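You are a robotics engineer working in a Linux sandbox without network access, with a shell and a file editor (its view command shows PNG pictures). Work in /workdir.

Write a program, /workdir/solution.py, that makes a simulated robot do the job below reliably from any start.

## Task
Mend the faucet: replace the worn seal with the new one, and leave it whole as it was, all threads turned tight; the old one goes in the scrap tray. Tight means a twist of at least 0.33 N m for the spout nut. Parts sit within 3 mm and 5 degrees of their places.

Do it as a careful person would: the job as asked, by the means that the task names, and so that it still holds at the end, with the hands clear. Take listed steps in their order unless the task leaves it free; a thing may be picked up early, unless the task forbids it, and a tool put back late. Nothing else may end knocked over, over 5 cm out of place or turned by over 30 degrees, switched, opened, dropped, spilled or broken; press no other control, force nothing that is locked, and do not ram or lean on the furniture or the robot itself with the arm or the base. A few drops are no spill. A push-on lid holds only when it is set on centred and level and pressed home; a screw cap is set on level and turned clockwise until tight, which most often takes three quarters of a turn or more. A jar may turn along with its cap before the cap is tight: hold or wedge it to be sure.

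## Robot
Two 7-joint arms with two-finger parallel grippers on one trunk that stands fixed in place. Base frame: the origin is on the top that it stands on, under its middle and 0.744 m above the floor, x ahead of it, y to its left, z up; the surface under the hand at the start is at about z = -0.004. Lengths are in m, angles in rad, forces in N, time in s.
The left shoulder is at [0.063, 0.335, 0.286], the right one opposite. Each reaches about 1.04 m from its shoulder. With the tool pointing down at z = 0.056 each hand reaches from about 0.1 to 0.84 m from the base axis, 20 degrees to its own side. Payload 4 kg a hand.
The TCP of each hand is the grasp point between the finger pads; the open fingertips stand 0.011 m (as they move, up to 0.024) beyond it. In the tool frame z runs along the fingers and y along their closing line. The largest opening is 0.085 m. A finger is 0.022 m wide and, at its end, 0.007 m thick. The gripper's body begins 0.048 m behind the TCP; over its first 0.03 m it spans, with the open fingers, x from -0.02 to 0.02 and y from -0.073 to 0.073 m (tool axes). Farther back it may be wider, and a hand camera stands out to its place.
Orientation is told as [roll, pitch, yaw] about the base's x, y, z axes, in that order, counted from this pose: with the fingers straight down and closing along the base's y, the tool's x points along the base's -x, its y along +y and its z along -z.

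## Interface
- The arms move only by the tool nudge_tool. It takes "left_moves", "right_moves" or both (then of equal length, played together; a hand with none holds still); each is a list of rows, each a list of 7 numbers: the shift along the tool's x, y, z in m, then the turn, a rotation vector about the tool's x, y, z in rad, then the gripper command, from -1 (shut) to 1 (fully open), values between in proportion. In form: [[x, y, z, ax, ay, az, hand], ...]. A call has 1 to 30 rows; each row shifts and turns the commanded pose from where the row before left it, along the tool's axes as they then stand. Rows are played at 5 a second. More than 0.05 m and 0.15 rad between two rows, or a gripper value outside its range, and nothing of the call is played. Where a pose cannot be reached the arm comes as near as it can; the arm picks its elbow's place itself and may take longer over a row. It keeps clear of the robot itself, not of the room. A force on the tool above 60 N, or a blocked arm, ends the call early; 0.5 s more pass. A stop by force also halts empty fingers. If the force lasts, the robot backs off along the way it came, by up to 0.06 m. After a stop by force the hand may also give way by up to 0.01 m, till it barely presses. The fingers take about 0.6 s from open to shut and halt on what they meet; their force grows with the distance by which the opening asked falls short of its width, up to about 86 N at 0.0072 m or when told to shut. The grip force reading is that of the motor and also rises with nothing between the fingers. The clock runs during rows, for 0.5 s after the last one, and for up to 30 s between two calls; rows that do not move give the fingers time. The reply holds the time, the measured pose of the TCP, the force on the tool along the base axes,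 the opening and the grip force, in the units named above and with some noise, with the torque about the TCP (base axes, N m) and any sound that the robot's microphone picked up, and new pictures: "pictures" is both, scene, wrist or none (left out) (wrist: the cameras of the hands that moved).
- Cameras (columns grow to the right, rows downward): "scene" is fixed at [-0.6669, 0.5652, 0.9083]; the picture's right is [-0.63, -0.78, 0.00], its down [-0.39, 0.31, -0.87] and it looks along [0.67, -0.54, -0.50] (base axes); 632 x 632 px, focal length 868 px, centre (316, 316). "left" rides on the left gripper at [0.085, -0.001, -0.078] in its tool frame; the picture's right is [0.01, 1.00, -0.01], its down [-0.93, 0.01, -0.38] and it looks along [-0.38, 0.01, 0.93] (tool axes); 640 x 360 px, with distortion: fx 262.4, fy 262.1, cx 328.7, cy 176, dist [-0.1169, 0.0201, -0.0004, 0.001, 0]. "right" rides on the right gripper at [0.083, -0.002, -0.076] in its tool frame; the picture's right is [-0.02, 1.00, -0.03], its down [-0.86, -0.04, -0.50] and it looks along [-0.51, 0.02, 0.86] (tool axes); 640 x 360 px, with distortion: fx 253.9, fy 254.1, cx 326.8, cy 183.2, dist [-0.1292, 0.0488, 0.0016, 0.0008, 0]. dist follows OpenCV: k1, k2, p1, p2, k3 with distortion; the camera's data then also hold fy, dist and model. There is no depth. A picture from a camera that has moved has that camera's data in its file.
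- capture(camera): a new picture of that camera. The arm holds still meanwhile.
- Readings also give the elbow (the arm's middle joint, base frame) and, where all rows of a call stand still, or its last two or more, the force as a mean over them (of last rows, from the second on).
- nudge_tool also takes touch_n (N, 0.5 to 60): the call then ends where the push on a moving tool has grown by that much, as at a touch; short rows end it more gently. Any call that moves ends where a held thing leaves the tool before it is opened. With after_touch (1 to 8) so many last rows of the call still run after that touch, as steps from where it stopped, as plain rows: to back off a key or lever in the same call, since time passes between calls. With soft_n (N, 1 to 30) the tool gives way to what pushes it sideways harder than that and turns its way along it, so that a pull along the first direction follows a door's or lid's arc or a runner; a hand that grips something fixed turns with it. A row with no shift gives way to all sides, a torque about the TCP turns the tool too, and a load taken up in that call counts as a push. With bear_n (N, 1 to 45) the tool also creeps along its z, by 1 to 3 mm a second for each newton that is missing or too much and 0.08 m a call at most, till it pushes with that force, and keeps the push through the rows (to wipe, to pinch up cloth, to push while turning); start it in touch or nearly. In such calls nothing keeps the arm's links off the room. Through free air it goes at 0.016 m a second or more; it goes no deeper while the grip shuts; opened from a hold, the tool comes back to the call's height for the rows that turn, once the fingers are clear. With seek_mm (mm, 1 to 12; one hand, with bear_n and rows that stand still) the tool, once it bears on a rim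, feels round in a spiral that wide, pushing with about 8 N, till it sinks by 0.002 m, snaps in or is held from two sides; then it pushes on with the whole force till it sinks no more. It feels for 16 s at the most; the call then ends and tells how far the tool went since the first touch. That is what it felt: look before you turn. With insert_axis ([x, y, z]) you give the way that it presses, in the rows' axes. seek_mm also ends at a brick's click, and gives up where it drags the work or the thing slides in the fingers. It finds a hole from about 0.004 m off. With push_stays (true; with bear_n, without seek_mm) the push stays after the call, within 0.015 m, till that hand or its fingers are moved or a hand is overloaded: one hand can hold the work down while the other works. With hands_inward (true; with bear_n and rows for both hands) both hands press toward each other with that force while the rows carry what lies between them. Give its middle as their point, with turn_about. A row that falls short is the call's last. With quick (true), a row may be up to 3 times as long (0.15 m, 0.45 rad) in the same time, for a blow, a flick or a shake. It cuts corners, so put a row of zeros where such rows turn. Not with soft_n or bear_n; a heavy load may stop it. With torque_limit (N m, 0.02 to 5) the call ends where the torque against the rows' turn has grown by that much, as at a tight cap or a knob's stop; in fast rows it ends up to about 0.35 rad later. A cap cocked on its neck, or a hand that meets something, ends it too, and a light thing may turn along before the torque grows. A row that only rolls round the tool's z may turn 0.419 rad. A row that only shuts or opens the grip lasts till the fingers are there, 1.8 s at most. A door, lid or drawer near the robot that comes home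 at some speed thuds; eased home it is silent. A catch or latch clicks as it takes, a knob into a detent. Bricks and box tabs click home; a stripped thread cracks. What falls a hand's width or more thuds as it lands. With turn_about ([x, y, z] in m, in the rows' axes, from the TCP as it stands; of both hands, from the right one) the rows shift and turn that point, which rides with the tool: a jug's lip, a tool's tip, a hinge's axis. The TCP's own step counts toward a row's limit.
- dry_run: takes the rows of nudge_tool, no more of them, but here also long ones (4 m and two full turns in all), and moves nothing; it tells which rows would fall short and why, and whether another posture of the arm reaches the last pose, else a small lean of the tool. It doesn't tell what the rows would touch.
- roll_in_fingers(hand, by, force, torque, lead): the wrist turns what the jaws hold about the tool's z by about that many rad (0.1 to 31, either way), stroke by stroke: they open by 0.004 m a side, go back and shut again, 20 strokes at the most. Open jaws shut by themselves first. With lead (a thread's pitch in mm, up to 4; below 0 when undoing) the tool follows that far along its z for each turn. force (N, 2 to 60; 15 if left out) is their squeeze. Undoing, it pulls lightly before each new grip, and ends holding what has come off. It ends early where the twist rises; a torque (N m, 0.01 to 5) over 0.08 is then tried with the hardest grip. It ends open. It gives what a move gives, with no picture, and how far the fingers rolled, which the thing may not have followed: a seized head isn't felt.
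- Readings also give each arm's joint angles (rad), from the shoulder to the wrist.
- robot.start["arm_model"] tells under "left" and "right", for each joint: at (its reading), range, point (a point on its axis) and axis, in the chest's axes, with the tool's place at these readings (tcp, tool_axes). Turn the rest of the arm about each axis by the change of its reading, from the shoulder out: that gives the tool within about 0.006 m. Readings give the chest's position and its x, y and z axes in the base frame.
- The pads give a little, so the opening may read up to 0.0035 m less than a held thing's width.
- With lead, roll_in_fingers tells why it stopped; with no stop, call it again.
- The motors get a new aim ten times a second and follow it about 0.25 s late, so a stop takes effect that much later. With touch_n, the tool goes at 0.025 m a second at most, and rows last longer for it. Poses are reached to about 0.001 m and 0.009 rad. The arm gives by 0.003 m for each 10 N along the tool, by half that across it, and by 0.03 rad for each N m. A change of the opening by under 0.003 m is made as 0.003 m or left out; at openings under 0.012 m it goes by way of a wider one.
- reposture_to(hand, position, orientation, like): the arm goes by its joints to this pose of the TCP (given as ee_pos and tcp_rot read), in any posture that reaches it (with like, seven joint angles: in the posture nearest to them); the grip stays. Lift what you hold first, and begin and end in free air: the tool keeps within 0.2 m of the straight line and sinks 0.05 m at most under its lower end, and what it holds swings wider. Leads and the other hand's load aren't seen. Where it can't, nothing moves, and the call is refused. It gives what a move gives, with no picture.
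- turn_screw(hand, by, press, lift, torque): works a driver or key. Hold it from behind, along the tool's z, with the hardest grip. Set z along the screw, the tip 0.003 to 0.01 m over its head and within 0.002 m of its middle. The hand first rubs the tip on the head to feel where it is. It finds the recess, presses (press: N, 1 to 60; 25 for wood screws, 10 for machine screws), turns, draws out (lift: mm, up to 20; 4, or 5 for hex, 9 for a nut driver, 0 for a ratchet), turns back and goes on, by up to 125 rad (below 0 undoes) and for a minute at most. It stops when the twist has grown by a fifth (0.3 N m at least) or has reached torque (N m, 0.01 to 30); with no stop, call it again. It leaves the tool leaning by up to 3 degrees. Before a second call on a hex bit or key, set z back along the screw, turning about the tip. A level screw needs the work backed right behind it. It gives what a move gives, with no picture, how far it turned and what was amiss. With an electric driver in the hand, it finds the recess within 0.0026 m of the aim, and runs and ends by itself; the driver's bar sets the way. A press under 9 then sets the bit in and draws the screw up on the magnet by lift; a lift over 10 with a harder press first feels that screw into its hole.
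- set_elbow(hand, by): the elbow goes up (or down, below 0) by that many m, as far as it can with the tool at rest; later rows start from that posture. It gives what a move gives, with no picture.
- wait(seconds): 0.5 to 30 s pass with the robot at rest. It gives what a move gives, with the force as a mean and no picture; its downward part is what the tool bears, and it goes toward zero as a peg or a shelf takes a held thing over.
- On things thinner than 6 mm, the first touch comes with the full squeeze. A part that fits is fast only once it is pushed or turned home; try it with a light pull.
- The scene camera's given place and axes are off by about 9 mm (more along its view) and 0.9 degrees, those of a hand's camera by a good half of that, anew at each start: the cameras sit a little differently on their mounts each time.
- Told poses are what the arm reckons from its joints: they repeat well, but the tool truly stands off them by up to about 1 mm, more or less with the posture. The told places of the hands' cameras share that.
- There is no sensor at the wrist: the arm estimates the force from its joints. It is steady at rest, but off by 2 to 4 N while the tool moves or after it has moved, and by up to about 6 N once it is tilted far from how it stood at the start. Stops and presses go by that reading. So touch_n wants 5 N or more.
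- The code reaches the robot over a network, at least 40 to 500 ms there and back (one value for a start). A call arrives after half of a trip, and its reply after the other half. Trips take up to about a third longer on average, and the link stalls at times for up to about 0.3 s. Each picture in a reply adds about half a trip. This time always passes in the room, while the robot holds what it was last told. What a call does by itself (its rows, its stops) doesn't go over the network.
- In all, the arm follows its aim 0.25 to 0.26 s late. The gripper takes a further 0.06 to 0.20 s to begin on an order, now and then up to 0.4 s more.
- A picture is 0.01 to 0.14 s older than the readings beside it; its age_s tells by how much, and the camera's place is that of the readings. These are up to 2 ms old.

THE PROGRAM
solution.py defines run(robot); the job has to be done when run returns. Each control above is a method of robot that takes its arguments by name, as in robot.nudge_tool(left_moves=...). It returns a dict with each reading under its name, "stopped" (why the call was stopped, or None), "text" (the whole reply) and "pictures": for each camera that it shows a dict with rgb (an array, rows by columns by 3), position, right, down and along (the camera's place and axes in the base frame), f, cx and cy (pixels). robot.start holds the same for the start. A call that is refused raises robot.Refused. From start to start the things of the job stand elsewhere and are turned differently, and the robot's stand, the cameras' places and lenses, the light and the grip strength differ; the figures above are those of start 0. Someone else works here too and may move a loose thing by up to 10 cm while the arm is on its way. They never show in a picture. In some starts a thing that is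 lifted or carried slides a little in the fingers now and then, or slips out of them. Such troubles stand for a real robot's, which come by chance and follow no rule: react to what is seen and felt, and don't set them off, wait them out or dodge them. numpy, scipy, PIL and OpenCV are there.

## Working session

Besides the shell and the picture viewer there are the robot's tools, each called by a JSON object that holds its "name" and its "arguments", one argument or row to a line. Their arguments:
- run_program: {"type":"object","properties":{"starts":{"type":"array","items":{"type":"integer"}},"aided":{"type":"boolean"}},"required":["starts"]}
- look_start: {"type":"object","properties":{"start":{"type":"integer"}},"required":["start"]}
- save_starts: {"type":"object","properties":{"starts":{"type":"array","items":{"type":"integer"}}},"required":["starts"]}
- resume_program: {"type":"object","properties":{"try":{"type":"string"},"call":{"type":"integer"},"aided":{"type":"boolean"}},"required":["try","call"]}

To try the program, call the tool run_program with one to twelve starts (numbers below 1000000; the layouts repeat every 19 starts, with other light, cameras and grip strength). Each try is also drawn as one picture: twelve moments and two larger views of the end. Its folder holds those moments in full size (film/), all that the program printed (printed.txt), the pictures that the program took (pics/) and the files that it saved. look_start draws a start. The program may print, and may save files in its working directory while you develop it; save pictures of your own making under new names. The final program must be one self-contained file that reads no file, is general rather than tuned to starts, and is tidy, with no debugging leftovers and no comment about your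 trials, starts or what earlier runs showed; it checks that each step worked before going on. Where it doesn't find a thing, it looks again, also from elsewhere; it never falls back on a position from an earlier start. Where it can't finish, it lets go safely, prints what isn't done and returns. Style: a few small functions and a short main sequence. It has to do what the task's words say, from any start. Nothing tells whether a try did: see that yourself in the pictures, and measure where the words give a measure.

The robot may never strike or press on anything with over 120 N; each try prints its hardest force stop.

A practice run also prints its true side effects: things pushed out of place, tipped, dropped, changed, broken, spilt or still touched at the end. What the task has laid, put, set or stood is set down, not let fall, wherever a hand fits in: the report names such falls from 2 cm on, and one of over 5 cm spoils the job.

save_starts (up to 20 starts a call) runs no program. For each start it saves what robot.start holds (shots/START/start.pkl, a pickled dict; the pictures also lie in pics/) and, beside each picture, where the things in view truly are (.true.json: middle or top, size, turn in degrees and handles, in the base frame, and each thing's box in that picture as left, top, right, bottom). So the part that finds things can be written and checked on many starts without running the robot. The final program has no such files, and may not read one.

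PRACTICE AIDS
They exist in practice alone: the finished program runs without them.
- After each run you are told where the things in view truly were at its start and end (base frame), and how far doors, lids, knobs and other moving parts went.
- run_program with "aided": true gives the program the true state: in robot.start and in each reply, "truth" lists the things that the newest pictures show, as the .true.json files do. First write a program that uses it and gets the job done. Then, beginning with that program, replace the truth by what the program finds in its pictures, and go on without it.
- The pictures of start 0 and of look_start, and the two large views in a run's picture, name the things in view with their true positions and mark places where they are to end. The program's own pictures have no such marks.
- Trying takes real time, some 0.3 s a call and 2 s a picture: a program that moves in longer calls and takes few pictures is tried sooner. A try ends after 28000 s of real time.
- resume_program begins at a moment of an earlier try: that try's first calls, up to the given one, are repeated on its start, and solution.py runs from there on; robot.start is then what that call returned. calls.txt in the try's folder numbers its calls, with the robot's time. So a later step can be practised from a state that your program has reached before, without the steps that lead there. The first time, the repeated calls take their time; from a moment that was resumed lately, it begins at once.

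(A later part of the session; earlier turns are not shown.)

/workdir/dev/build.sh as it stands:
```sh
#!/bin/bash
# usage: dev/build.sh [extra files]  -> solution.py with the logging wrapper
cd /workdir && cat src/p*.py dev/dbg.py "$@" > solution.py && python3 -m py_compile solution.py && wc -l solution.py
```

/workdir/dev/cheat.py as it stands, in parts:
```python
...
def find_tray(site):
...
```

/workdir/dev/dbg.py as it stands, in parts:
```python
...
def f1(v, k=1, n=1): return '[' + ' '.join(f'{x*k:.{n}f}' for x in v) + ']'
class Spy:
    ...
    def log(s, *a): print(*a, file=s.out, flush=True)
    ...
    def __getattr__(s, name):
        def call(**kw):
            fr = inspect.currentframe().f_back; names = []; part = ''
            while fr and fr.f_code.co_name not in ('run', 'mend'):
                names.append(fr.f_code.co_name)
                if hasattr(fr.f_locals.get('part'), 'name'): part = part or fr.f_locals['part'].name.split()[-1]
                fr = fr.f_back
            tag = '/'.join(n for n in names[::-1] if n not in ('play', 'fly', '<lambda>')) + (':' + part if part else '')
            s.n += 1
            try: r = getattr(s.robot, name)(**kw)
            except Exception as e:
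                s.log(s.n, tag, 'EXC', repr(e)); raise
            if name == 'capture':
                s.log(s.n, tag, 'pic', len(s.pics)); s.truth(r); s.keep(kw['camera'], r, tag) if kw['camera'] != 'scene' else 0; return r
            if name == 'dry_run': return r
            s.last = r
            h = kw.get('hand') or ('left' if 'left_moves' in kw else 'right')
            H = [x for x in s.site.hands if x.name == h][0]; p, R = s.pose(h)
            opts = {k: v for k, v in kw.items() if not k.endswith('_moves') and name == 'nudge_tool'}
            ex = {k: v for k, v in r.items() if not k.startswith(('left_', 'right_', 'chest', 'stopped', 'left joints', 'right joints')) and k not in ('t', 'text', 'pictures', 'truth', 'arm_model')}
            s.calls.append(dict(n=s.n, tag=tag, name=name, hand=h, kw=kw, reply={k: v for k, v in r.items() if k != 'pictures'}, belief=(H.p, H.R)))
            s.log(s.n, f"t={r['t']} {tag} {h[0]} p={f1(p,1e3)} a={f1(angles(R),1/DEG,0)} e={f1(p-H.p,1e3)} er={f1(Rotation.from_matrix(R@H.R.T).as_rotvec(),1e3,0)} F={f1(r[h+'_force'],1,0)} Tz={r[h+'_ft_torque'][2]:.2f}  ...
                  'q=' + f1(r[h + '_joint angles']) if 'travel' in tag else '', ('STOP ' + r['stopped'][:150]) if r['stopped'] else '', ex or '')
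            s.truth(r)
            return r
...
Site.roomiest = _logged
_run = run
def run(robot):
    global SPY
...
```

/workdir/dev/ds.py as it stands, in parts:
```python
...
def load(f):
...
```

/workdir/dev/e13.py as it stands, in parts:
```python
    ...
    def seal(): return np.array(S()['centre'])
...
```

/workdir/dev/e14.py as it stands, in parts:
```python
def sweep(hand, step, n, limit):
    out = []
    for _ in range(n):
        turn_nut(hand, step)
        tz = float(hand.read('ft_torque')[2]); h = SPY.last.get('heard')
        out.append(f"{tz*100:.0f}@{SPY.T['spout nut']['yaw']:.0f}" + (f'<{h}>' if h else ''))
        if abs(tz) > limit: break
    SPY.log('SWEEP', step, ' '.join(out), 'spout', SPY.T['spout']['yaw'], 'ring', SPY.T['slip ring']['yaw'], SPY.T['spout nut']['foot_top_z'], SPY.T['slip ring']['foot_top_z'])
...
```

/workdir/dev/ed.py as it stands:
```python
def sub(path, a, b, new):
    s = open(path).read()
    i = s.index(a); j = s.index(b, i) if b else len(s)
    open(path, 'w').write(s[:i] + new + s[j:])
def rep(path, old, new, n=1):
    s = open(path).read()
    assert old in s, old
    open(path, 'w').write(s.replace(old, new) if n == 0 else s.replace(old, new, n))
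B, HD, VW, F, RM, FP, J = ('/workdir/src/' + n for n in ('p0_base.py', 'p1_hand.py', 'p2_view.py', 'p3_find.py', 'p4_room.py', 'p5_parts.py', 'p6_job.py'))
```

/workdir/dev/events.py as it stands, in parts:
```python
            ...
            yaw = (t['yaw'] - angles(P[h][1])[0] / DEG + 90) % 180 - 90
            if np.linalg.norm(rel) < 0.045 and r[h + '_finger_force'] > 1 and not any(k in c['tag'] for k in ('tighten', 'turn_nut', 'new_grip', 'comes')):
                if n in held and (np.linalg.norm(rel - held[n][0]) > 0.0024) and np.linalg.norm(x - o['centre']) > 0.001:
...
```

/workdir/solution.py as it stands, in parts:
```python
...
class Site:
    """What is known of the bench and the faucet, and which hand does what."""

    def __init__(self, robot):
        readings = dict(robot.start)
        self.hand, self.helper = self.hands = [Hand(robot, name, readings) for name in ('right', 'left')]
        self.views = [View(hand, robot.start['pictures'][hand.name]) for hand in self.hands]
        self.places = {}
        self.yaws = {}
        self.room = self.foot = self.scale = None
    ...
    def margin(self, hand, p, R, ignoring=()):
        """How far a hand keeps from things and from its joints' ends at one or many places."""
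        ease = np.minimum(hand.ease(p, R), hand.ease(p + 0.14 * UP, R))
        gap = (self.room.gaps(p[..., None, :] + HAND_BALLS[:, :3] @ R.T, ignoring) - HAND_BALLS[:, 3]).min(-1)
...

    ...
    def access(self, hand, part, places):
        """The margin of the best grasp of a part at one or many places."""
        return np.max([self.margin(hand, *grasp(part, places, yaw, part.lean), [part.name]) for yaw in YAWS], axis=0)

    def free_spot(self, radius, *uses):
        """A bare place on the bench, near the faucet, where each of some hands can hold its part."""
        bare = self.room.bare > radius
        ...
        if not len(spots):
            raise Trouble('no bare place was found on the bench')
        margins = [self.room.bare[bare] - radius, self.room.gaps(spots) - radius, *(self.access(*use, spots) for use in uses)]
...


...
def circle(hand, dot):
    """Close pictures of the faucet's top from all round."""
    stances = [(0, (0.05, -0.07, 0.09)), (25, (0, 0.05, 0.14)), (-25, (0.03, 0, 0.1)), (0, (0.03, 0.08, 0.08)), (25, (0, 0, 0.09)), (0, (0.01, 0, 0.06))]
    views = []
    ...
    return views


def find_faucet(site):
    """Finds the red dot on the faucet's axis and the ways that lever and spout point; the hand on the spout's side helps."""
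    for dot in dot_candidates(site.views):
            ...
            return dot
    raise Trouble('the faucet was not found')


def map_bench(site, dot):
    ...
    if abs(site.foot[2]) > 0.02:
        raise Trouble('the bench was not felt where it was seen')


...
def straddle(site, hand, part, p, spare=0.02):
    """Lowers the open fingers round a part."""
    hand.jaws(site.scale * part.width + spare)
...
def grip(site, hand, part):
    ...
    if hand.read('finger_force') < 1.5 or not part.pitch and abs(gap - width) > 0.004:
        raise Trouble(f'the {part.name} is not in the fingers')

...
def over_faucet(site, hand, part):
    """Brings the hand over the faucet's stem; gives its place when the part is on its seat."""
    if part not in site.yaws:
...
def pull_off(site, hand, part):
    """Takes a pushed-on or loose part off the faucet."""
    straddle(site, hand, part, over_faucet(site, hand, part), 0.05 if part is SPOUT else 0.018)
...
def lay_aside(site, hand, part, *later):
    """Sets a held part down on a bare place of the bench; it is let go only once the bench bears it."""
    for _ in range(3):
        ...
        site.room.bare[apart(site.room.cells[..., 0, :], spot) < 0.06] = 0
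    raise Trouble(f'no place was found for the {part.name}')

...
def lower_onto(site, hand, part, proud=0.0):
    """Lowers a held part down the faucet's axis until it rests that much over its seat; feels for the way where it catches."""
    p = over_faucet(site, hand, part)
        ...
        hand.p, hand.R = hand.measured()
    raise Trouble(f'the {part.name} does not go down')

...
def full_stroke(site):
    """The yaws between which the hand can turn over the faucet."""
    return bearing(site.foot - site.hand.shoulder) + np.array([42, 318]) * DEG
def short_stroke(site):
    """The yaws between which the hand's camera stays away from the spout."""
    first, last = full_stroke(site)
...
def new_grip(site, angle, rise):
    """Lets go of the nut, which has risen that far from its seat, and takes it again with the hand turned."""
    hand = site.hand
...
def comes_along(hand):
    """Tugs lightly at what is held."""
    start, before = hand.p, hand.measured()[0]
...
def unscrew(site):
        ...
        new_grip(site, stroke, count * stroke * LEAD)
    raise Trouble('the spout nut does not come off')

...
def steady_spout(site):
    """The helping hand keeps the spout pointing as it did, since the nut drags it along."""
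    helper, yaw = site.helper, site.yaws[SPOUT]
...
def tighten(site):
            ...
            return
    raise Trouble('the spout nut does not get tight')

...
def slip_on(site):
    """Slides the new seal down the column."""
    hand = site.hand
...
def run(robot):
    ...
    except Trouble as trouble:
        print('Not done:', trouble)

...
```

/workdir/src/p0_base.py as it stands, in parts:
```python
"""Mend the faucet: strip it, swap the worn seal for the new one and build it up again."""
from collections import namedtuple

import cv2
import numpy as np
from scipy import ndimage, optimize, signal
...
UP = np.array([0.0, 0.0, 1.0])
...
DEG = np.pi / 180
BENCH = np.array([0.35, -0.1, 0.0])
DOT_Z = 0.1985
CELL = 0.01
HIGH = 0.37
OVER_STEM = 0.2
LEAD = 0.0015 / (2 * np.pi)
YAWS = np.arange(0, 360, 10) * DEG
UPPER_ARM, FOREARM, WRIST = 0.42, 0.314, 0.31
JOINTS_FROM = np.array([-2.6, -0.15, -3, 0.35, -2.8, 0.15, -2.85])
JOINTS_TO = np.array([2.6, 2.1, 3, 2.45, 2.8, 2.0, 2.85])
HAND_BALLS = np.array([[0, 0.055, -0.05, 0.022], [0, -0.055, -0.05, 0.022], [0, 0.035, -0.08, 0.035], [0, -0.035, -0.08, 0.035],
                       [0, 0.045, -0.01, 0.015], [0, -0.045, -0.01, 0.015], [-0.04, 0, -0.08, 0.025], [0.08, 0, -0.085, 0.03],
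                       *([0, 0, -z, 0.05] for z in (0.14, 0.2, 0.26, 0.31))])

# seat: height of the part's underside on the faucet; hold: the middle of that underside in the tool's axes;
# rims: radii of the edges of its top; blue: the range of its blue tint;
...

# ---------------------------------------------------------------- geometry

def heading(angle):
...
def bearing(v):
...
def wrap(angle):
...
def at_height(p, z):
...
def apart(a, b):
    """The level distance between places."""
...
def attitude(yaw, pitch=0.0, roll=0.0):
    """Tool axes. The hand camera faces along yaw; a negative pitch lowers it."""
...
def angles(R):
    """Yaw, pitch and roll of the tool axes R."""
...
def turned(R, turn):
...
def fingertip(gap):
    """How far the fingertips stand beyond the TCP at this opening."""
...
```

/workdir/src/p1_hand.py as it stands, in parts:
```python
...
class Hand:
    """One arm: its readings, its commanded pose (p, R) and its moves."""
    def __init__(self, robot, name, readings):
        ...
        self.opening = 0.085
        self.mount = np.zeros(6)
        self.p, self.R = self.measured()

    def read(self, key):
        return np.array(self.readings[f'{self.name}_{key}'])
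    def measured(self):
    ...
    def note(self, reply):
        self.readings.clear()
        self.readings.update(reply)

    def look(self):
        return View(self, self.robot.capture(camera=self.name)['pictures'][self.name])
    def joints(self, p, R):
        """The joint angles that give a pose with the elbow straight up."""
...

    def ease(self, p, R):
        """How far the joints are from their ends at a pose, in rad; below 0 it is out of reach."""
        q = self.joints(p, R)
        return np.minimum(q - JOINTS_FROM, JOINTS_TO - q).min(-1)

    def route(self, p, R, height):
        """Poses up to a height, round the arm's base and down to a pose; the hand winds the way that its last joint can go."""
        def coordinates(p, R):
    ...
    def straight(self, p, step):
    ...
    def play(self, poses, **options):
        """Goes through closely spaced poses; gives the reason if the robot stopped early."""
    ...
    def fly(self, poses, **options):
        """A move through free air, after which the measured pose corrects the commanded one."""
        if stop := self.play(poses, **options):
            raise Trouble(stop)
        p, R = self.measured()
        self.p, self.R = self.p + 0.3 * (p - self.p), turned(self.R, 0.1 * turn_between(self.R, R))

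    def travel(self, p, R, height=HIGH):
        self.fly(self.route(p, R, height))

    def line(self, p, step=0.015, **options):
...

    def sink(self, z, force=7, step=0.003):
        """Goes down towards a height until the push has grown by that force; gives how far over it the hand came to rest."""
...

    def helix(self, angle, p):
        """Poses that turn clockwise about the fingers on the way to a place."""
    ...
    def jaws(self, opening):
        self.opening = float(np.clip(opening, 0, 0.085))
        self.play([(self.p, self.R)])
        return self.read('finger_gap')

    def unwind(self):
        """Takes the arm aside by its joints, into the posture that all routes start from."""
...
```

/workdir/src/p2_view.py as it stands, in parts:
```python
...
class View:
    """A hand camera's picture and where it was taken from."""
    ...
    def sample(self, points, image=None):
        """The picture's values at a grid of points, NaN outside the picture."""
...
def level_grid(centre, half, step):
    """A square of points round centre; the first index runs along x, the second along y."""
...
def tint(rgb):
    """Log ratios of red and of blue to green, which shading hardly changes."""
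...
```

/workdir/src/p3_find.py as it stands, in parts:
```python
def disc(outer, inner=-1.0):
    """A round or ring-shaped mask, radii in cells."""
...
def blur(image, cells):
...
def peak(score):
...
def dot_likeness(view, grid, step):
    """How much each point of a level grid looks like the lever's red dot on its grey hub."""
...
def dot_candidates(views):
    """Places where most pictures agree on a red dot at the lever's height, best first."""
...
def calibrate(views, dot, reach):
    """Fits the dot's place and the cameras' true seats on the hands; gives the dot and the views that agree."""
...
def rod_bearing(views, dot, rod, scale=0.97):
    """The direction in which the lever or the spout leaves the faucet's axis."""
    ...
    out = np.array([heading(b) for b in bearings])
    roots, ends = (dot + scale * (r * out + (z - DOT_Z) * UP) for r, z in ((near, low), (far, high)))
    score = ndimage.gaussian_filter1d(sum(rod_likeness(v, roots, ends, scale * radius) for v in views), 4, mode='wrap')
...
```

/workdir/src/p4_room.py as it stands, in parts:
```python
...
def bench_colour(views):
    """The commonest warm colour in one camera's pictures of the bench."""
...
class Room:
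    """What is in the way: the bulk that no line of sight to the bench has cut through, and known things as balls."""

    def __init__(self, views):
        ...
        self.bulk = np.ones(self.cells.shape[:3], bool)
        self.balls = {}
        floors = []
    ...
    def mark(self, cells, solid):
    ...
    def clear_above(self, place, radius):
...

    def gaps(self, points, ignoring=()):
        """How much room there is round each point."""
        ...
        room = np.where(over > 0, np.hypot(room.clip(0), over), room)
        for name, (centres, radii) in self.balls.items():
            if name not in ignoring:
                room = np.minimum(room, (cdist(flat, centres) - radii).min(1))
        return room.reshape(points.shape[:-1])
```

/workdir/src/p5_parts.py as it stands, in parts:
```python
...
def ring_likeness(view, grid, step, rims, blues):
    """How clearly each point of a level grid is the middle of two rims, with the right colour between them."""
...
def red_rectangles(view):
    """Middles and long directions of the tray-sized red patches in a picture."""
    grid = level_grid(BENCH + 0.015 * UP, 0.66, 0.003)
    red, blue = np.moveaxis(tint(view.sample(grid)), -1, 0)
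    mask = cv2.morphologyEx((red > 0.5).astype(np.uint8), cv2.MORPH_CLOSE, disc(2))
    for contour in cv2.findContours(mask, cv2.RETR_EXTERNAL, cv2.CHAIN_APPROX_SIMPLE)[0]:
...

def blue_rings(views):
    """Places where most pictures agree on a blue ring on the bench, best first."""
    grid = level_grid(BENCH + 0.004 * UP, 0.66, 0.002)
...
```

View /workdir/v/a.png

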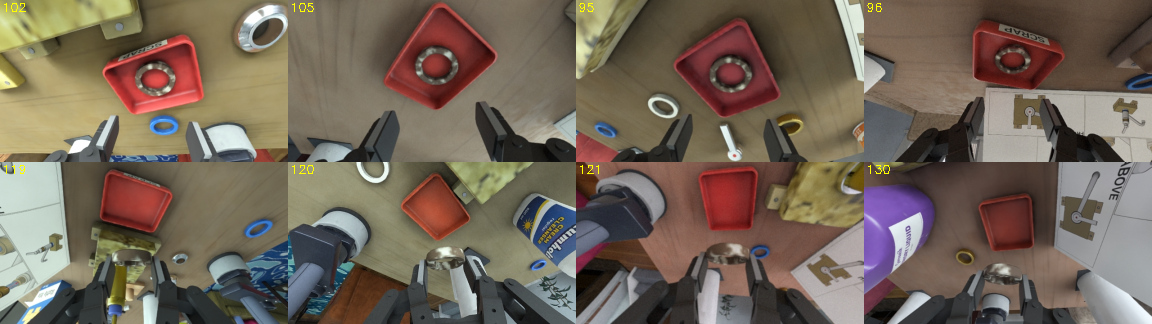

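```bash
cd /workdir && mkdir -p old/ctx3 && cp src/*.py old/ctx3/ && python3 - <<'E'
exec(open('/workdir/dev/ed.py').read())
# ---- base
rep(B,"from collections import namedtuple\n","from collections import namedtuple\nfrom contextlib import suppress\nfrom functools import partial\n")
sub(B,"# seat: height","# ---------------------------------------------------------------- geometry",'''# seat: the height of the part's underside on the faucet; force: the grip that it needs, 0 for rubber;
# hold: the middle of its underside in the tool's axes; rims: the radii of the edges of its top; blues: the range of its blue tint;
# pitch: the hand's pitch with the part level; lean: how the part tips when it lies on the bench.
Part = namedtuple('Part', 'name seat height width force hold rims blues pitch lean', defaults=(0.0, 0.0))
LEVER = Part('faucet lever', 0.175, 0.0235, 0.0317, 90, (0, 0, 0.0265), (0.007, 0.0122), None, lean=27 * DEG)
DOME = Part('trim dome', 0.154, 0.018, 0.0495, 90, (0, 0, 0.023), (0.0133, 0.0168), (-0.3, 0.3))
NUT = Part('spout nut', 0.139, 0.014, 0.048, 42, (0, 0, 0.0247), (0.0182, 0.0241), (-3, -0.3))
RING = Part('slip ring', 0.13, 0.009, 0.0524, 40, (0, 0, 0.0225), (0.0187, 0.0264), (-0.3, 0.2))
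SPOUT = Part('spout', 0.074, 0.056, 0.019, 200, (0.068, 0, 0.051), (0.02, 0.025), (-0.3, 0.3))
WORN_SEAL = Part('worn seal', 0.064, 0.01, 0.054, 0, (0.0098, 0, 0.0222), (0.0187, 0.0268), (-0.6, 0.2), -39 * DEG)
NEW_SEAL = WORN_SEAL._replace(name='new seal', blues=(0.12, 3))
SLAB = (0.07, 0.08, 0.055)

# Straight stretches, counted out and up from the lever's red dot: their two ends and their radius.
TUBE = (0.045, -0.0895), (0.12, -0.0585), 0.0092
HANDLE = (0.028, 0.0015), (0.078, 0.014), 0.007
TIPPED_HANDLE = (0.0256, -0.0114), (0.0759, -0.0229), 0.007


class Trouble(Exception):
    """A step that could not be done."""


class Astray(Trouble):
    """A part is not where it should be."""


''')
rep(B,"DOT_Z = 0.1985\n","DOT_Z, TIPPED_DOT_Z = 0.1985, 0.0281\n")
# ---- hand
rep(HD,"        self.mount = np.zeros(6)\n","        self.mount = np.zeros(6)\n        self.strength = self.bench = self.load = None\n        self.heard = ''\n")
rep(HD,"        self.readings.update(reply)\n","        self.readings.update(reply)\n        self.heard = reply.get('heard') or self.heard\n")
sub(HD,"    def ease","    def route",'''    def ease(self, p, R):
        """How far a pose keeps the joints from their ends and the wrist from the other arm, in rad; below 0 it is out of reach."""
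        q = self.joints(p, R)
        from_other_arm = apart(p - WRIST * R[:, 2], self.shoulder * [1, -1, 1])
        return np.minimum(np.minimum(q - JOINTS_FROM, JOINTS_TO - q).min(-1), 5 * (from_other_arm - 0.16))

''')
rep(HD,"            raise Trouble(stop)\n","            raise (Astray if 'left the tool' in stop else Trouble)(stop)\n")
sub(HD,"    def sink","    def helix",'''    def sink(self, z, force=7, step=0.003, slack=0.025):
        """Goes down towards a height until the push has grown by that force; gives how far over it the hand came to rest."""
        for _ in range(3):
            stop = self.play(self.straight(at_height(self.p, z), step), touch_n=force)
            short = self.measured()[0][2] - z
            if short < slack:
                break
        if not stop and short > 0.0015:
            self.play([(self.p + short * UP, self.R)])
        return short

''')
rep(HD,"""        self.play([(self.p, self.R)])
        return self.read('finger_gap')""","""        if self.play([(self.p, self.R)] * 3):
            self.play([(self.p, self.R)] * 3)
        return self.read('finger_gap')""")
# ---- find
rep(F,"""dot + scale * (r * out + (z - DOT_Z) * UP)""","""dot + scale * (r * out + z * UP)""")
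# ---- room
rep(RM,"and known things as balls","and known things as round-topped posts")
rep(RM,"self.balls = {}","self.posts = {}")
sub(RM,"        for name, (centres, radii)","        return room",'''        for name, (tops, radii) in self.posts.items():
            if name not in ignoring:
                tops = np.array(tops)
                distance = np.hypot(cdist(flat[:, :2], tops[:, :2]), (flat[:, 2:] - tops[:, 2]).clip(0))
                room = np.minimum(room, (distance - radii).min(1))
''')
rep(FP,"def blue_rings",'''def find_tray(views):
    """The middle and long direction of the red rectangle that most pictures agree on, or None."""
    seen = np.array([[*place, angle] for view in views for place, angle in red_rectangles(view)])
    if not len(seen):
        return None
    seen = seen[max(cdist(seen[:, :2], seen[:, :2]) < 0.015, key=sum)]
    return np.median(seen[:, :3], axis=0), np.angle(np.exp(2j * seen[:, 3]).sum()) / 2


def blue_rings''')
E
cat > src/p6_job.py <<'E'


# ---------------------------------------------------------------- getting to know the site

class Site:
    """What is known of the bench and the faucet, and which hand does what."""

    def __init__(self, robot):
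        readings = dict(robot.start)
        self.hand, self.helper = self.hands = [Hand(robot, name, readings) for name in ('right', 'left')]
        self.views = [View(hand, robot.start['pictures'][hand.name]) for hand in self.hands]
        self.places = {}  # of the parts that lie about: place and yaw by name
        self.yaws = {}  # of the hand for each part on the faucet
        self.tried = []  # places where a missing part has been looked for
        self.strokes = 0  # that the nut took to come off
        self.room = self.foot = self.facing = self.scale = None

    def on_axis(self, height):
        return self.foot + self.scale * height * UP

    def in_slab(self, points):
        return (np.abs((points - self.foot) @ attitude(self.facing)) < SLAB).all(-1)

    def note_place(self, part, place, yaw=0.0):
        self.places[part.name] = place, yaw
        self.room.posts[part.name] = [place, place + (0.05 if part.lean else 0) * heading(yaw)], 0.03

    def margin(self, hand, p, R, ignoring=()):
        """How far a hand keeps from things and from its joints' ends at one or many places."""
        ease = np.minimum(hand.ease(p, R), hand.ease(p + 0.14 * UP, R))
        gap = (self.room.gaps(p[..., None, :] + HAND_BALLS[:, :3] @ R.T, ignoring) - HAND_BALLS[:, 3]).min(-1)
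        return np.minimum(gap, np.where(ease > 0, 0.15 * ease, ease - 1)) + 0.005 * ease

    def roomiest(self, hand, poses, ignoring=()):
        return max(poses, key=lambda pose: self.margin(hand, *pose, ignoring))

    def access(self, hand, part, places):
        """The margin of the best grasp of a part at one or many places."""
        return np.max([self.margin(hand, *grasp(part, places, yaw, part.lean), [part.name]) for yaw in YAWS], axis=0)

    def free_spot(self, radius, *uses):
        """A bare place on the bench, near the faucet, where each of some hands can hold its part."""
        bare = self.room.bare > radius
        spots = self.room.cells[bare, 0] + self.foot[2] * UP
        if not len(spots):
            raise Trouble('no bare place was found on the bench')
        margins = [self.room.bare[bare] - radius, self.room.gaps(spots) - radius, *(self.access(*use, spots) for use in uses)]
        return spots[(np.min(margins, axis=0).clip(max=0.035) - 0.04 * apart(spots, self.foot)).argmax()]

    def make_way(self, hand):
        """Sends the other hand aside."""
        for other in self.hands:
            if other is not hand and apart(other.p, other.aside[0]) > 0.01:
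                other.travel(*other.aside)


def grasp(part, place, yaw, lean=0.0):
    """The hand's pose when it holds a part that rests at a place, level or tipped."""
    R = attitude(yaw, part.pitch + lean)
    return place + np.sin(lean) * part.width / 2 * UP - R @ part.hold, R


def descend(site, hand, poses, height, ignoring=()):
    """Comes down to a height over the roomiest of some poses, feeling the way where room is short; gives that pose's place."""
    p, R = site.roomiest(hand, poses, ignoring)
    if site.margin(hand, p, R, ignoring) > 0.008:
        hand.travel(p + height * UP, R)
    else:
        hand.travel(at_height(p, 0.24), R)
        hand.line(p + height * UP, touch_n=10)
    return p


def survey(site):
    """Pictures of the bench from both hands, and a try of how hard they grip."""
    for hand in site.hands:
        hand.jaws(0)
        hand.strength = np.clip(hand.read('finger_force'), 35, 90)
        hand.jaws(0.02)
        hand.unwind()
        site.views.append(hand.look())
    for hand in site.hands:
        for x, y, z in (0.55, 0.22, 0.42), (0.24, 0.12, 0.45):
            hand.travel(np.array([x, y * hand.side, z]), attitude(-hand.side * 90 * DEG), None)
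            site.views.append(hand.look())
        hand.travel(*hand.aside, None)
        hand.bench = bench_colour([view for view in site.views if view.hand is hand])


def circle(site, hand, dot):
    """Close pictures of the faucet's top from all round."""
    site.make_way(hand)
    stances = [(0, (0.05, -0.07, 0.09)), (25, (0, 0.05, 0.14)), (-25, (0.03, 0, 0.1)),
               (0, (0.03, 0.08, 0.08)), (25, (0, 0, 0.09)), (0, (0.01, 0, 0.06))]
    views = []
    for k, turn in enumerate(np.linspace(-130, 130, 6) * DEG):
        for pitch, offset in stances[k:] + stances[:k]:
            R = attitude(bearing(hand.shoulder - dot) - hand.side * turn, pitch * DEG)
            if hand.ease(dot - R @ offset, R) > 0.05:
                hand.travel(dot - R @ offset, R, None if views else HIGH)
                views.append(hand.look())
                break
    return views


def find_faucet(site):
    """Finds the red dot on the faucet's axis and the ways that lever and spout point; the hand on the spout's side helps."""
    for dot in dot_candidates(site.views):
        dot, _ = calibrate(site.views, dot, 0.03)
        close = circle(site, site.helper, dot) + circle(site, site.hand, dot)
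        site.views += close
        dot, agreeing = calibrate(site.views, dot, 0.02)
        if sum(view in agreeing for view in close) > len(close) / 2:
            site.facing, spout = rod_bearing(site.views, dot, HANDLE), rod_bearing(site.views, dot, TUBE)
            site.yaws = {LEVER: site.facing, SPOUT: spout}
            site.helper, site.hand = sorted(site.hands, key=lambda hand: abs(wrap(bearing(hand.shoulder - dot) - spout)))
            return dot
    raise Trouble('the faucet was not found')


def map_bench(site, dot):
    """Maps what stands on the bench."""
    room = site.room = Room(site.views)
    foot = site.foot = at_height(dot, 0)
    lever, spout = heading(site.facing), heading(site.yaws[SPOUT])
    for out in 0, 0.04 * lever, 0.06 * spout, 0.12 * spout:
        room.clear_above(foot + out + 0.045 * UP, 0.075)
    room.mark(site.in_slab(room.cells), True)
    room.posts['arms'] = [at_height(hand.shoulder, 0.6) for hand in site.hands], 0.07
    room.posts['column'] = [foot + 0.17 * UP], 0.035
    room.posts[SPOUT.name] = [foot + out * spout + 0.12 * UP for out in (0.06, 0.11, 0.15)], 0.035
    room.posts[LEVER.name] = [foot + 0.06 * lever + 0.19 * UP], 0.03
    site.note_place(NEW_SEAL, at_height(next(blue_rings(site.views)), 0))


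def feel_bench(site, dot):
    """Feels the bench's height, which with the dot's height tells the faucet's size."""
    hand = site.hand
    site.make_way(hand)
    spot = site.free_spot(0.04, (hand, RING))
    descend(site, hand, [grasp(RING, spot, yaw) for yaw in YAWS], 0.035)
    site.foot[2] = hand.sink(0, step=0.002, slack=0.04) - fingertip(hand.read('finger_gap'))
    site.scale = (dot[2] - site.foot[2]) / DOT_Z
    site.places[NEW_SEAL.name][0][2] = site.foot[2]
    if abs(site.foot[2]) > 0.02:
        raise Trouble('the bench was not felt where it was seen')


# ---------------------------------------------------------------- looking for parts

def likeness(site, view, part, grid, step):
    """How much each point of a grid on the bench looks like the place under a part's top."""
    if part is LEVER:
        return 3 * dot_likeness(view, grid + site.scale * TIPPED_DOT_Z * UP, step).clip(0)
    return ring_likeness(view, grid + site.scale * part.height * UP, step, site.scale * np.array(part.rims), part.blues)


def note_sighting(site, views, part, spot):
    yaw = rod_bearing(views, spot + site.scale * TIPPED_DOT_Z * UP, TIPPED_HANDLE) if part is LEVER else 0.0
    site.note_place(part, spot - site.scale * part.height * np.sin(part.lean) * heading(yaw), yaw)


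def spot_of(site, part):
    """The place on the bench under the middle of a part's top."""
    place, yaw = site.places[part.name]
    return place + site.scale * part.height * np.sin(part.lean) * heading(yaw)


def sight(site, hand, part):
    """Takes a close look at where a part should lie; tells whether it is there, and notes its exact place."""
    view, spot = hand.look(), spot_of(site, part)
    grid = level_grid(spot, 0.05, 0.0005)
    score = likeness(site, view, part, grid, 0.0005) * (apart(grid, spot) < 0.02)
    best = peak(blur(score, 2))
    if seen := score[best] > 0.43 and apart(grid[best], spot) < 0.016:
        note_sighting(site, [view], part, grid[best])
    return seen


def look_round(hand, place):
    """Pictures of the bench round a place, from high up and from all sides."""
    p = at_height(hand.shoulder + np.clip(apart(place, hand.shoulder), 0.35, 0.5) * heading(bearing(place - hand.shoulder)), HIGH)
    p[0] = max(p[0], 0.2)
    views = []
    for turn in np.linspace(-135, 135, 4) * DEG:
        hand.travel(p, attitude(bearing(hand.shoulder - p) + turn))
        views.append(hand.look())
    return views


def search(site, hand, part):
    """Notes the likeliest place of a missing part, on the bench or on the faucet's slab, that has not been tried."""
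    views = look_round(hand, site.places.get(part.name, [site.foot])[0])
    grid = level_grid(at_height(BENCH, site.foot[2]), 0.66, 0.0015)
    grid[site.in_slab(grid), 2] += site.scale * SLAB[2]
    votes = sum(cv2.dilate(likeness(site, view, part, grid, 0.0015).clip(0, 1), disc(2)) ** 2 for view in views)
    for other in [site.foot, *site.tried, *(place for name, (place, _) in site.places.items() if name != part.name)]:
        votes[apart(grid, other) < 0.012] = 0
    note_sighting(site, views, part, grid[peak(blur(votes, 1))])


# ---------------------------------------------------------------- taking parts

def straddle(site, hand, part, p, spare=0.02):
    """Lowers the open fingers round a part."""
    hand.jaws(site.scale * part.width + spare)
    hand.line(at_height(p, min(hand.p[2], p[2] + 0.03)))
    hand.sink(p[2], 10, 0.004, 0.003)


def check_hold(site, hand, part):
    if hand.read('finger_force') < 1.5 or part.force and abs(hand.read('finger_gap') - site.scale * part.width) > 0.004:
        raise Astray(f'the {part.name} is not in the fingers')


def grip(site, hand, part):
    hand.jaws(site.scale * part.width - (0.0085 * part.force / hand.strength or 0.01))
    check_hold(site, hand, part)
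    hand.load = part


def cradle(hand, gap, detour):
    """Sets the fingers to a gap at which a seal is held, yet slides on the column; they need a run-up for each try."""
    for _ in range(5):
        if abs(hand.jaws(gap) - gap) < 0.00055:
            return
        hand.jaws(gap + detour)
    hand.jaws(gap)


def tamp(site, hand, seal, p):
    """Pushes a seal down onto its seat with the fingertips, which also tells that it is there."""
    hand.jaws(0.83 * site.scale * seal.width)
    short = hand.sink(p[2] - 0.003, 7, 0.005, 0.018)
    hand.line(hand.p + 0.005 * UP)
    if not 0.005 < short < 0.018:
        raise Astray(f'the {seal.name} is not on its seat')


def over_faucet(site, hand, part):
    """Brings the hand over the faucet's stem; gives its place when the part is on its seat."""
    if part not in site.yaws:
        poses = [grasp(part, site.on_axis(part.seat), yaw) for yaw in YAWS]
        site.yaws[part] = angles(site.roomiest(hand, poses, ['column', SPOUT.name, NEW_SEAL.name])[1])[0]
    hand.travel(*grasp(part, site.on_axis(OVER_STEM + 0.035), site.yaws[part]))
    return grasp(part, site.on_axis(part.seat), site.yaws[part])[0]


def lift_off(site, hand, part):
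    """Draws a held part up over the stem. The robot may take a light hold for a loss, so the check comes at the top."""
    start, top = hand.p, grasp(part, site.on_axis(OVER_STEM + 0.005), 0)[0][2]
    for z, step in (start[2] + 0.024, 0.004), (top, 0.007), (top, 0.007):
        with suppress(Astray):
            hand.line(at_height(start, z), step)
    grip(site, hand, part)


def pull_off(site, hand, part):
    """Takes a pushed-on or loose part off the faucet."""
    p = over_faucet(site, hand, part)
    if part.force:
        straddle(site, hand, part, p, 0.05 if part is SPOUT else 0.018)
        grip(site, hand, part)
    else:
        tamp(site, hand, part, p)
        straddle(site, hand, part, p, 0.01)
        pinched = hand.jaws(0.89 * site.scale * part.width)
        hand.jaws(pinched + 0.007)
        cradle(hand, pinched + 0.00075, 0.007)
        hand.load = part
    lift_off(site, hand, part)


def hover(site, hand, part):
    """Brings the open hand over a part that lies about."""
    place, yaw = site.places[part.name]
    descend(site, hand, [grasp(part, place, yaw, part.lean) for yaw in ([yaw] if part.lean else YAWS)], 0.06, [part.name])


def pick_up(site, hand, part):
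    """Picks a part up after a close look, from a second side if the first does not show it."""
    hand.jaws(0.085)
    site.tried.append(spot := spot_of(site, part))
    if site.access(hand, part, spot) < -0.05:
        raise Astray(f'the {part.name} is out of reach')
    hover(site, hand, part)
    if not sight(site, hand, part):
        descend(site, hand, [(spot + 0.13 * UP, attitude(angles(hand.R)[0] + turn)) for turn in YAWS[9:28]], 0)
        if not sight(site, hand, part):
            raise Astray(f'the {part.name} was not found')
        hover(site, hand, part)
    site.tried.clear()
    place, yaw = site.places[part.name]
    p, R = grasp(part, place, yaw if part.lean else angles(hand.R)[0], part.lean)
    hand.travel(p + 0.04 * UP, R, None)
    straddle(site, hand, part, p)
    grip(site, hand, part)
    hand.line(hand.p + 0.04 * UP)


def lay_out(site, hand, part):
    """Moves a part into the open, with either hand and a more upright hold, unless this hand can get at it."""
    place, _ = site.places[part.name]
    site.room.clear_above(place - 0.02 * UP, 0.04)
    holds = [part._replace(pitch=share * part.pitch, hold=(share * part.hold[0], 0, 0.0232)) for share in (0.5, 0, -0.5)]
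    uses = [(arm, hold) for arm in site.hands if not arm.load for hold in (holds if part in (WORN_SEAL, NEW_SEAL) else [part])]
    arm, hold = max(uses, key=lambda use: site.access(*use, place))
    if site.access(hand, part, place) < min(0.004, site.access(arm, hold, place)):
        move(site, arm, hold, partial(lay_aside, later=[(hand, part)]))
        site.make_way(hand)


def take(site, hand, part):
    if part.name in site.places:
        lay_out(site, hand, part)
        pick_up(site, hand, part)
    elif part is NUT:
        unscrew(site, hand)
    else:
        pull_off(site, hand, part)
    site.places.pop(part.name, None)
    site.room.posts.pop(part.name, None)


# ---------------------------------------------------------------- putting parts

def let_go(site, hand, part, rise, spare=0.012):
    hand.jaws(site.scale * part.width + spare)
    hand.load = None
    hand.line(hand.p + rise * UP)


def lay_aside(site, hand, part, later=()):
    """Sets a held part down on a bare place of the bench; it is let go only once the bench bears it."""
    for _ in range(3):
        spot = site.free_spot(0.07 if part.lean else 0.04, (hand, part), *later)
        p = descend(site, hand, [grasp(part, spot, yaw, part.lean) for yaw in YAWS], 0.035)
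        short = hand.sink(p[2] - 0.007)
        check_hold(site, hand, part)
        if 0.002 < short < 0.021:
            let_go(site, hand, part, 0.06)
            return site.note_place(part, spot, angles(hand.R)[0])
        site.room.bare[apart(site.room.cells[..., 0, :], spot) < 0.06] = 0
    raise Trouble(f'no place was found for the {part.name}')


def hold_aside(site, hand, part):
    hand.travel(*hand.aside)
    check_hold(site, hand, part)


def scrap(site, hand, seal):
    """Lays the worn seal in the tray, with the fingers opening along its length."""
    tray, floor = find_tray(site.views), site.foot
    for _ in range(4):
        if tray:
            floor = at_height(tray[0], site.foot[2] + 0.003)
            site.room.clear_above(floor + 0.02 * UP, 0.055)
            yaws = tray[1] + YAWS[np.abs(np.sin(YAWS)) > 0.75]
            p = descend(site, hand, [grasp(seal, floor + 0.02 * UP, yaw, lean * DEG) for yaw in yaws for lean in (14, 24)], 0.07)
            if (tray := find_tray([hand.look()])) and apart(tray[0], floor) < 0.015:
                break
        tray = find_tray(look_round(hand, floor))
    else:
        raise Trouble('the scrap tray was not found')
    hand.line(p + at_height(tray[0] - floor, 0.02))
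    if hand.sink(p[2] - 0.024, slack=0.018) > 0.018:
        raise Trouble('the worn seal does not go into the scrap tray')
    let_go(site, hand, seal, 0.06, 0.005)
    site.note_place(seal, at_height(tray[0], floor[2]))
    if not sight(site, hand, seal):
        raise Astray('the worn seal is not in the scrap tray')


def slip_on(site, hand, seal):
    """Slides the new seal down the column."""
    site.yaws[seal] = site.yaws[WORN_SEAL]
    p = over_faucet(site, hand, seal)
    hand.line(p + site.scale * 0.112 * UP)
    cradle(hand, 0.933 * site.scale * seal.width, -0.006)
    hand.sink(p[2], 7, 0.004, 0.003)
    let_go(site, hand, seal, 0.018)
    tamp(site, hand, seal, p)


def lower_onto(site, hand, part, proud=0.0):
    """Lowers a held part down the faucet's axis until it rests that much over its seat; feels for the way where it catches."""
    p = over_faucet(site, hand, part)
    hand.line(p + site.scale * (OVER_STEM - part.seat) * UP)
    for allowed in 0.004, 0.009, 0.012, 0.012:
        if hand.sink(p[2] + proud - 0.005, slack=1) < allowed + 0.005:
            return check_hold(site, hand, part)
        check_hold(site, hand, part)
        hand.play([(hand.p, hand.R)] * 3, bear_n=10, seek_mm=5)
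        hand.p, hand.R = hand.measured()
    raise Trouble(f'the {part.name} does not go down')


def put_on(site, hand, part):
    lower_onto(site, hand, part)
    let_go(site, hand, part, 0.045)


def press_on(site, hand, part):
    """Sets a push fit on and presses it home with the fingertips."""
    hand.heard = ''
    put_on(site, hand, part)
    top = site.on_axis(part.seat + part.height) + fingertip(hand.jaws(sum(part.rims) - 0.007)) * UP
    hand.line(top + 0.02 * UP)
    for force in 46, 54:
        hand.sink(top[2] - 0.035, force, 0.0015, 1)
        hand.line(hand.p + 0.01 * UP)
        if 'snap' in hand.heard:
            return
    if hand.sink(top[2]) > 0.003:
        raise Astray(f'the {part.name} is not home')


def fit_lever(site, hand, lever):
    """Presses the lever on and checks that it points as it did."""
    site.yaws[lever] = site.facing
    press_on(site, hand, lever)
    dot = site.on_axis(DOT_Z)
    site.yaws[lever] = rod_bearing(circle(site, hand, dot), dot, HANDLE)
    if abs(wrap(site.yaws[lever] - site.facing)) > 2.5 * DEG:
        raise Astray('the lever sits askew')


# ---------------------------------------------------------------- the nut

def full_stroke(site):
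    """The yaws between which the hand can turn over the faucet."""
    return bearing(site.foot - site.hand.shoulder) + np.array([42, 318]) * DEG


def short_stroke(site):
    """The yaws between which the hand's camera stays away from the spout."""
    first, last = full_stroke(site)
    over = first + (site.yaws[SPOUT] + np.pi - first + 42 * DEG) % (2 * np.pi) - 42 * DEG
    return max((first, over - 65 * DEG), (over + 65 * DEG, last), key=np.diff)


def turn_nut(hand, angle):
    if stop := hand.play(hand.helix(angle, hand.p - angle * LEAD * UP)):
        raise Trouble(stop)


def new_grip(site, hand, angle, rise):
    """Lets go of the nut, which has risen that far from its seat, and takes it again with the hand turned."""
    hand.jaws(site.scale * NUT.width + 0.011)
    hand.fly(hand.helix(angle, grasp(NUT, site.on_axis(NUT.seat) + rise * UP, 0)[0]))
    grip(site, hand, NUT)


def comes_along(hand):
    """Tugs lightly at what is held."""
    start, before = hand.p, hand.measured()[0]
    hand.play(hand.straight(start + 0.005 * UP, 0.003))
    free = hand.measured()[0][2] - before[2] > 0.003
    if not free:
        hand.play([(start, hand.R)])
    return free


def unscrew(site, hand):
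    """Turns the nut off its thread and counts the strokes."""
    site.yaws[NUT], last = full_stroke(site)
    stroke = last - site.yaws[NUT]
    straddle(site, hand, NUT, over_faucet(site, hand, NUT) + site.strokes * stroke * LEAD * UP, 0.012)
    grip(site, hand, NUT)
    while not comes_along(hand):
        if site.strokes == 20:
            raise Trouble('the spout nut does not come off')
        if site.strokes:
            new_grip(site, hand, (angles(hand.R)[0] - site.yaws[NUT] + 0.5) % (2 * np.pi) - 0.5, site.strokes * stroke * LEAD)
        turn_nut(hand, -stroke)
        site.strokes += 1
    lift_off(site, hand, NUT)


def steady_spout(site, helper):
    """The helping hand keeps the spout pointing as it did, since the nut drags it along."""
    yaw = site.yaws[SPOUT]
    p = site.on_axis(0.146) + site.scale * 0.125 * heading(yaw)
    poses = [(p, attitude(yaw + np.pi, pitch * DEG, roll * DEG)) for pitch in (-20, -30) for roll in (0, -15, 15)]
    helper.jaws(0.06)
    helper.travel(p + 0.045 * UP, site.roomiest(helper, poses, ['column'])[1])
    straddle(site, helper, SPOUT, p, 0.04)
    helper.jaws(site.scale * SPOUT.width + 0.001)


def tighten(site, hand):
    """Turns the nut step by step until the twist is twice what is asked, since it is only read roughly."""
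    left = stroke = np.ptp(short_stroke(site))
    torque = 0
    for _ in range(150):
        angle = 0.25 if torque < 0.25 else 0.08
        if angle > left:
            new_grip(site, hand, left - stroke, 0.001)
            left = stroke
        turn_nut(hand, angle)
        left -= angle
        torque = hand.read('ft_torque')[2]
        if torque > 0.7:
            return
    raise Trouble('the spout nut does not get tight')


def screw_on(site, hand, nut):
    """Sets the nut on its thread, lets it settle, runs it down and tightens it."""
    site.yaws[nut], last = full_stroke(site)
    stroke = last - site.yaws[nut]
    lower_onto(site, hand, nut, site.strokes * stroke * LEAD)
    for left in range(site.strokes, 2, -1):
        new_grip(site, hand, -stroke, (left - 1) * stroke * LEAD)
        hand.play([(hand.p - 0.001 * UP, hand.R)])
        turn_nut(hand, stroke)
    new_grip(site, hand, site.yaws[nut] - short_stroke(site)[1], 0.002)
    steady_spout(site, site.helper)
    tighten(site, hand)
    let_go(site, hand, nut, 0.07)
    let_go(site, site.helper, SPOUT, 0.05)
    site.make_way(hand)


# ---------------------------------------------------------------- the job

def rise_clear(hand):
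    """Draws the hand straight up until it is over the faucet's top."""
    hand.line(at_height(hand.p, max(hand.p[2], 0.24)), 0.03)


def recover(site, hand, part):
    """Finds out where a part has got to. One lost over the stem most likely slid down the faucet, so that is tried first."""
    place = at_height(hand.p + hand.R @ part.hold, site.foot[2])
    if hand.load:
        site.note_place(part, place)
    hand.jaws(site.scale * part.width + 0.018)
    hand.load = None
    rise_clear(hand)
    if apart(place, site.foot) < 0.02 and not any(spot is site.foot for spot in site.tried):
        site.tried.append(site.foot)
        site.places.pop(part.name, None)
    else:
        search(site, hand, part)


def move(site, hand, part, put):
    """Takes a part from where it is and puts it somewhere; if it goes astray, it is looked for and taken again."""
    site.make_way(hand)
    for _ in range(7):
        try:
            if not hand.load:
                take(site, hand, part)
            put(site, hand, part)
            return rise_clear(hand)
        except Astray:
            recover(site, hand, part)
    raise Trouble(f'the {part.name} keeps going astray')


def mend(site):
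    survey(site)
    dot = find_faucet(site)
    map_bench(site, dot)
    feel_bench(site, dot)
    hand, helper = site.hand, site.helper
    keep_room(site, hand, NEW_SEAL)
    move(site, hand, LEVER, lay_aside)
    lay_out(site, hand, NEW_SEAL)
    keep_room(site, hand, NEW_SEAL)
    for part in DOME, NUT, RING:
        move(site, hand, part, lay_aside)
    move(site, helper, SPOUT, hold_aside)
    move(site, hand, WORN_SEAL, scrap)
    move(site, hand, NEW_SEAL, slip_on)
    move(site, helper, SPOUT, put_on)
    move(site, hand, RING, put_on)
    move(site, hand, NUT, screw_on)
    move(site, hand, DOME, press_on)
    move(site, hand, LEVER, fit_lever)
    site.make_way(helper)


def run(robot):
    site = Site(robot)
    try:
        mend(site)
    except Trouble as trouble:
        print('Not done:', trouble)
E
```

```text
(no output)
```

```bash
cd /workdir && python3 - <<'E'
exec(open('/workdir/dev/ed.py').read())
rep(B,"(0.007, 0.0122), None","(0.004, 0.0122), None")
rep(B,"90, (0, 0, 0.023)","90, (0, 0, 0.024)")
rep(B,"40, (0, 0, 0.0225)","40, (0, 0, 0.0235)")
rep(HD,"""    def travel(self, p, R, height=HIGH):
        self.fly(self.route(p, R, height))
""","""    def travel(self, p, R, height=HIGH, warily=False):
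        poses = self.route(p, R, height)
        free = max(k for k, (q, _) in enumerate(poses, 1) if q[2] > 0.3 or not warily)
        self.fly(poses[:free])
        if poses[free:]:
            self.fly(poses[free:], touch_n=12)
""")
rep(RM,"    def gaps(self","""    def reserve(self, place, radius):
        self.bare = np.minimum(self.bare, apart(self.cells[..., 0, :], place) - radius)

    def gaps(self""")
rep(J,"""    if site.margin(hand, p, R, ignoring) > 0.008:
        hand.travel(p + height * UP, R)
    else:
        hand.travel(at_height(p, 0.24), R)
        hand.line(p + height * UP, touch_n=10)
""","""    hand.travel(p + height * UP, R, warily=site.margin(hand, p + height * UP, R, ignoring) < 0.012)
""")
rep(J,"""    site.note_place(NEW_SEAL, at_height(next(blue_rings(site.views)), 0))
""","""    seal = at_height(next(blue_rings(site.views)), 0)
    room.clear_above(seal - CELL * UP, 0.04)
    site.note_place(NEW_SEAL, seal)
""")
rep(J,"""    site.room.clear_above(place - 0.02 * UP, 0.04)
    holds""","    holds")
rep(J,"def take(site, hand, part):",'''def keep_room(site, hand, part):
    """Keeps other parts from being laid where the hand will be when it picks this one up."""
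    p, R = site.roomiest(hand, [grasp(part, spot_of(site, part), yaw) for yaw in YAWS], [part.name])
    for *centre, radius in HAND_BALLS[HAND_BALLS[:, 2] > -0.1]:
        site.room.reserve(p + R @ centre, radius)


def take(site, hand, part):''')
rep(J,"        site.room.bare[apart(site.room.cells[..., 0, :], spot) < 0.06] = 0\n","        site.room.reserve(spot, 0.04)\n")
sub(J,"    hand.line(p + at_height(tray[0] - floor, 0.02))","def slip_on",'''    hand.line(p + at_height(tray[0] - floor, 0.02))
    short = hand.sink(p[2] - 0.024, slack=0.018)
    check_hold(site, hand, seal)
    if short > 0.018:
        raise Trouble('the worn seal does not go into the scrap tray')
    let_go(site, hand, seal, 0.06, 0.005)
    site.note_place(seal, at_height(tray[0], floor[2]))
    if np.mean(tint(hand.look().sample(level_grid(floor, 0.03, 0.002)))[..., 0] < RED) < 0.1:
        raise Astray('the worn seal is not in the scrap tray')


''')
rep(B,"CELL = 0.01\n","RED = 0.5\nCELL = 0.01\n")
rep(FP,"""    red, blue = np.moveaxis(tint(view.sample(grid)), -1, 0)
    mask = cv2.morphologyEx((red > 0.5).astype(np.uint8)""","""    mask = cv2.morphologyEx((tint(view.sample(grid))[..., 0] > RED).astype(np.uint8)""")
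sub(J,"    while not comes_along(hand):","def steady_spout",'''    while site.strokes < 20:
        turn_nut(hand, -stroke)
        if comes_along(hand):
            return lift_off(site, hand, NUT)
        site.strokes += 1
        new_grip(site, hand, stroke, site.strokes * stroke * LEAD)
    raise Trouble('the spout nut does not come off')


''')
rep(J,"self.strokes = 0  # that the nut took to come off","self.strokes = 0  # through which the nut stayed on its thread")
rep(J,"""    lower_onto(site, hand, nut, site.strokes * stroke * LEAD)
    for left in range(site.strokes, 2, -1):
        new_grip(site, hand, -stroke, (left - 1) * stroke * LEAD)
""","""    lower_onto(site, hand, nut, 0.0095)
    for left in range(site.strokes + 1, 2, -1):
        new_grip(site, hand, -stroke, left * stroke * LEAD)
""")
sub(J,"def rise_clear","def mend",'''def rise_clear(site, hand):
    """Draws a hand that is at the faucet straight up over its top."""
    if site.scale and apart(hand.p, site.foot) < 0.1 and hand.p[2] < 0.24:
        hand.line(at_height(hand.p, 0.24), 0.02)


def recover(site, hand, part, was_held):
    """Finds out where a part has got to. One lost over the stem most likely slid down the faucet, so that is tried first."""
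    place = at_height(hand.p + hand.R @ part.hold, site.foot[2])
    if hand.load and apart(place, site.foot) > 0.02:
        site.note_place(part, place)
    let_go(site, hand, part, 0.01, 0.018)
    rise_clear(site, hand)
    if part.name in site.places or not was_held:
        search(site, hand, part)


def move(site, hand, part, put):
    """Takes a part from where it is and puts it somewhere; if it goes astray, it is looked for and taken again."""
    for _ in range(7):
        site.make_way(hand)
        taken = False
        try:
            if not hand.load:
                take(site, hand, part)
            taken = True
            put(site, hand, part)
            return rise_clear(site, hand)
        except Astray:
            recover(site, hand, part, taken or hand.load)
    raise Trouble(f'the {part.name} has gone astray')


def give_up(site, hand):
    """Sets down what a hand holds, unless the faucet bears it, and takes the hand out of the way."""
    if hand.load:
        underside = hand.p + hand.R @ hand.load.hold
        if apart(underside, site.foot) > 0.02 or underside[2] > site.on_axis(OVER_STEM - 0.012)[2]:
            lay_aside(site, hand, hand.load)
    hand.jaws(hand.read('finger_gap') + 0.012)
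    rise_clear(site, hand)
    hand.travel(*hand.aside)


''')
sub(J,"def run(robot)",None,'''def run(robot):
    site = Site(robot)
    try:
        mend(site)
    except (Trouble, robot.Refused) as trouble:
        for hand in sorted(site.hands, key=lambda hand: -apart(hand.p, hand.aside[0])):
            with suppress(Trouble, robot.Refused):
                give_up(site, hand)
        print(f'The faucet is not mended: {trouble}. Parts that are off it: {", ".join(site.places) or "none"}.')
''')
rep(J,"""    views = look_round(hand, site.places.get(""","""    if part is SPOUT:
        raise Trouble('the spout was lost')
    views = look_round(hand, site.places.get(""")
# ---- dev wrapper: log recoveries, sightings
D='/workdir/dev/dbg.py'
rep(D,"_run = run\n","""_recover = recover
def recover(site, hand, part, *a):
    import sys
    print(f'[{SPY.n}] astray {part.name}:', str(sys.exc_info()[1])[:60]); SPY.log('   ASTRAY', part.name, sys.exc_info()[1])
    _recover(site, hand, part, *a)
_note = note_sighting
def note_sighting(site, views, part, spot):
    _note(site, views, part, spot); p, yaw = site.places[part.name]; t = SPY.T.get(part.name)
    c = p + (0.039 * site.scale * heading(yaw) if part is LEVER else 0)
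    SPY.log('   sighted', part.name, len(views), f1(p, 1e3), f'{yaw/DEG:.1f}', *(('err', f1((c - t['centre'])[:2], 1e3)) if t else ()))
_run = run
""")
rep(D,"not in ('play', 'fly', '<lambda>')","not in ('play', 'fly', '<lambda>', 'move', 'take', 'experiment')")
rep(D,"""if hasattr(fr.f_locals.get('part'), 'name'): part = part or fr.f_locals['part'].name.split()[-1]""","""if hasattr(fr.f_locals.get('part'), 'name'): part = part or fr.f_locals['part'].name.replace('worn seal', 'worn').split()[-1]""")
E
dev/build.sh && cat src/p*.py > /tmp/all.py && python3 -m pyflakes /tmp/all.py; python3 - <<'E'
exec(open('/workdir/dev/ds.py').read())
print(np.array(BENCH)+0, level_grid(0,0.001,0.001).shape)
E
```

```text
1193 solution.py
[ 0.35 -0.1   0.  ] (3, 3, 3)
python3.13: No module named pyflakes
```

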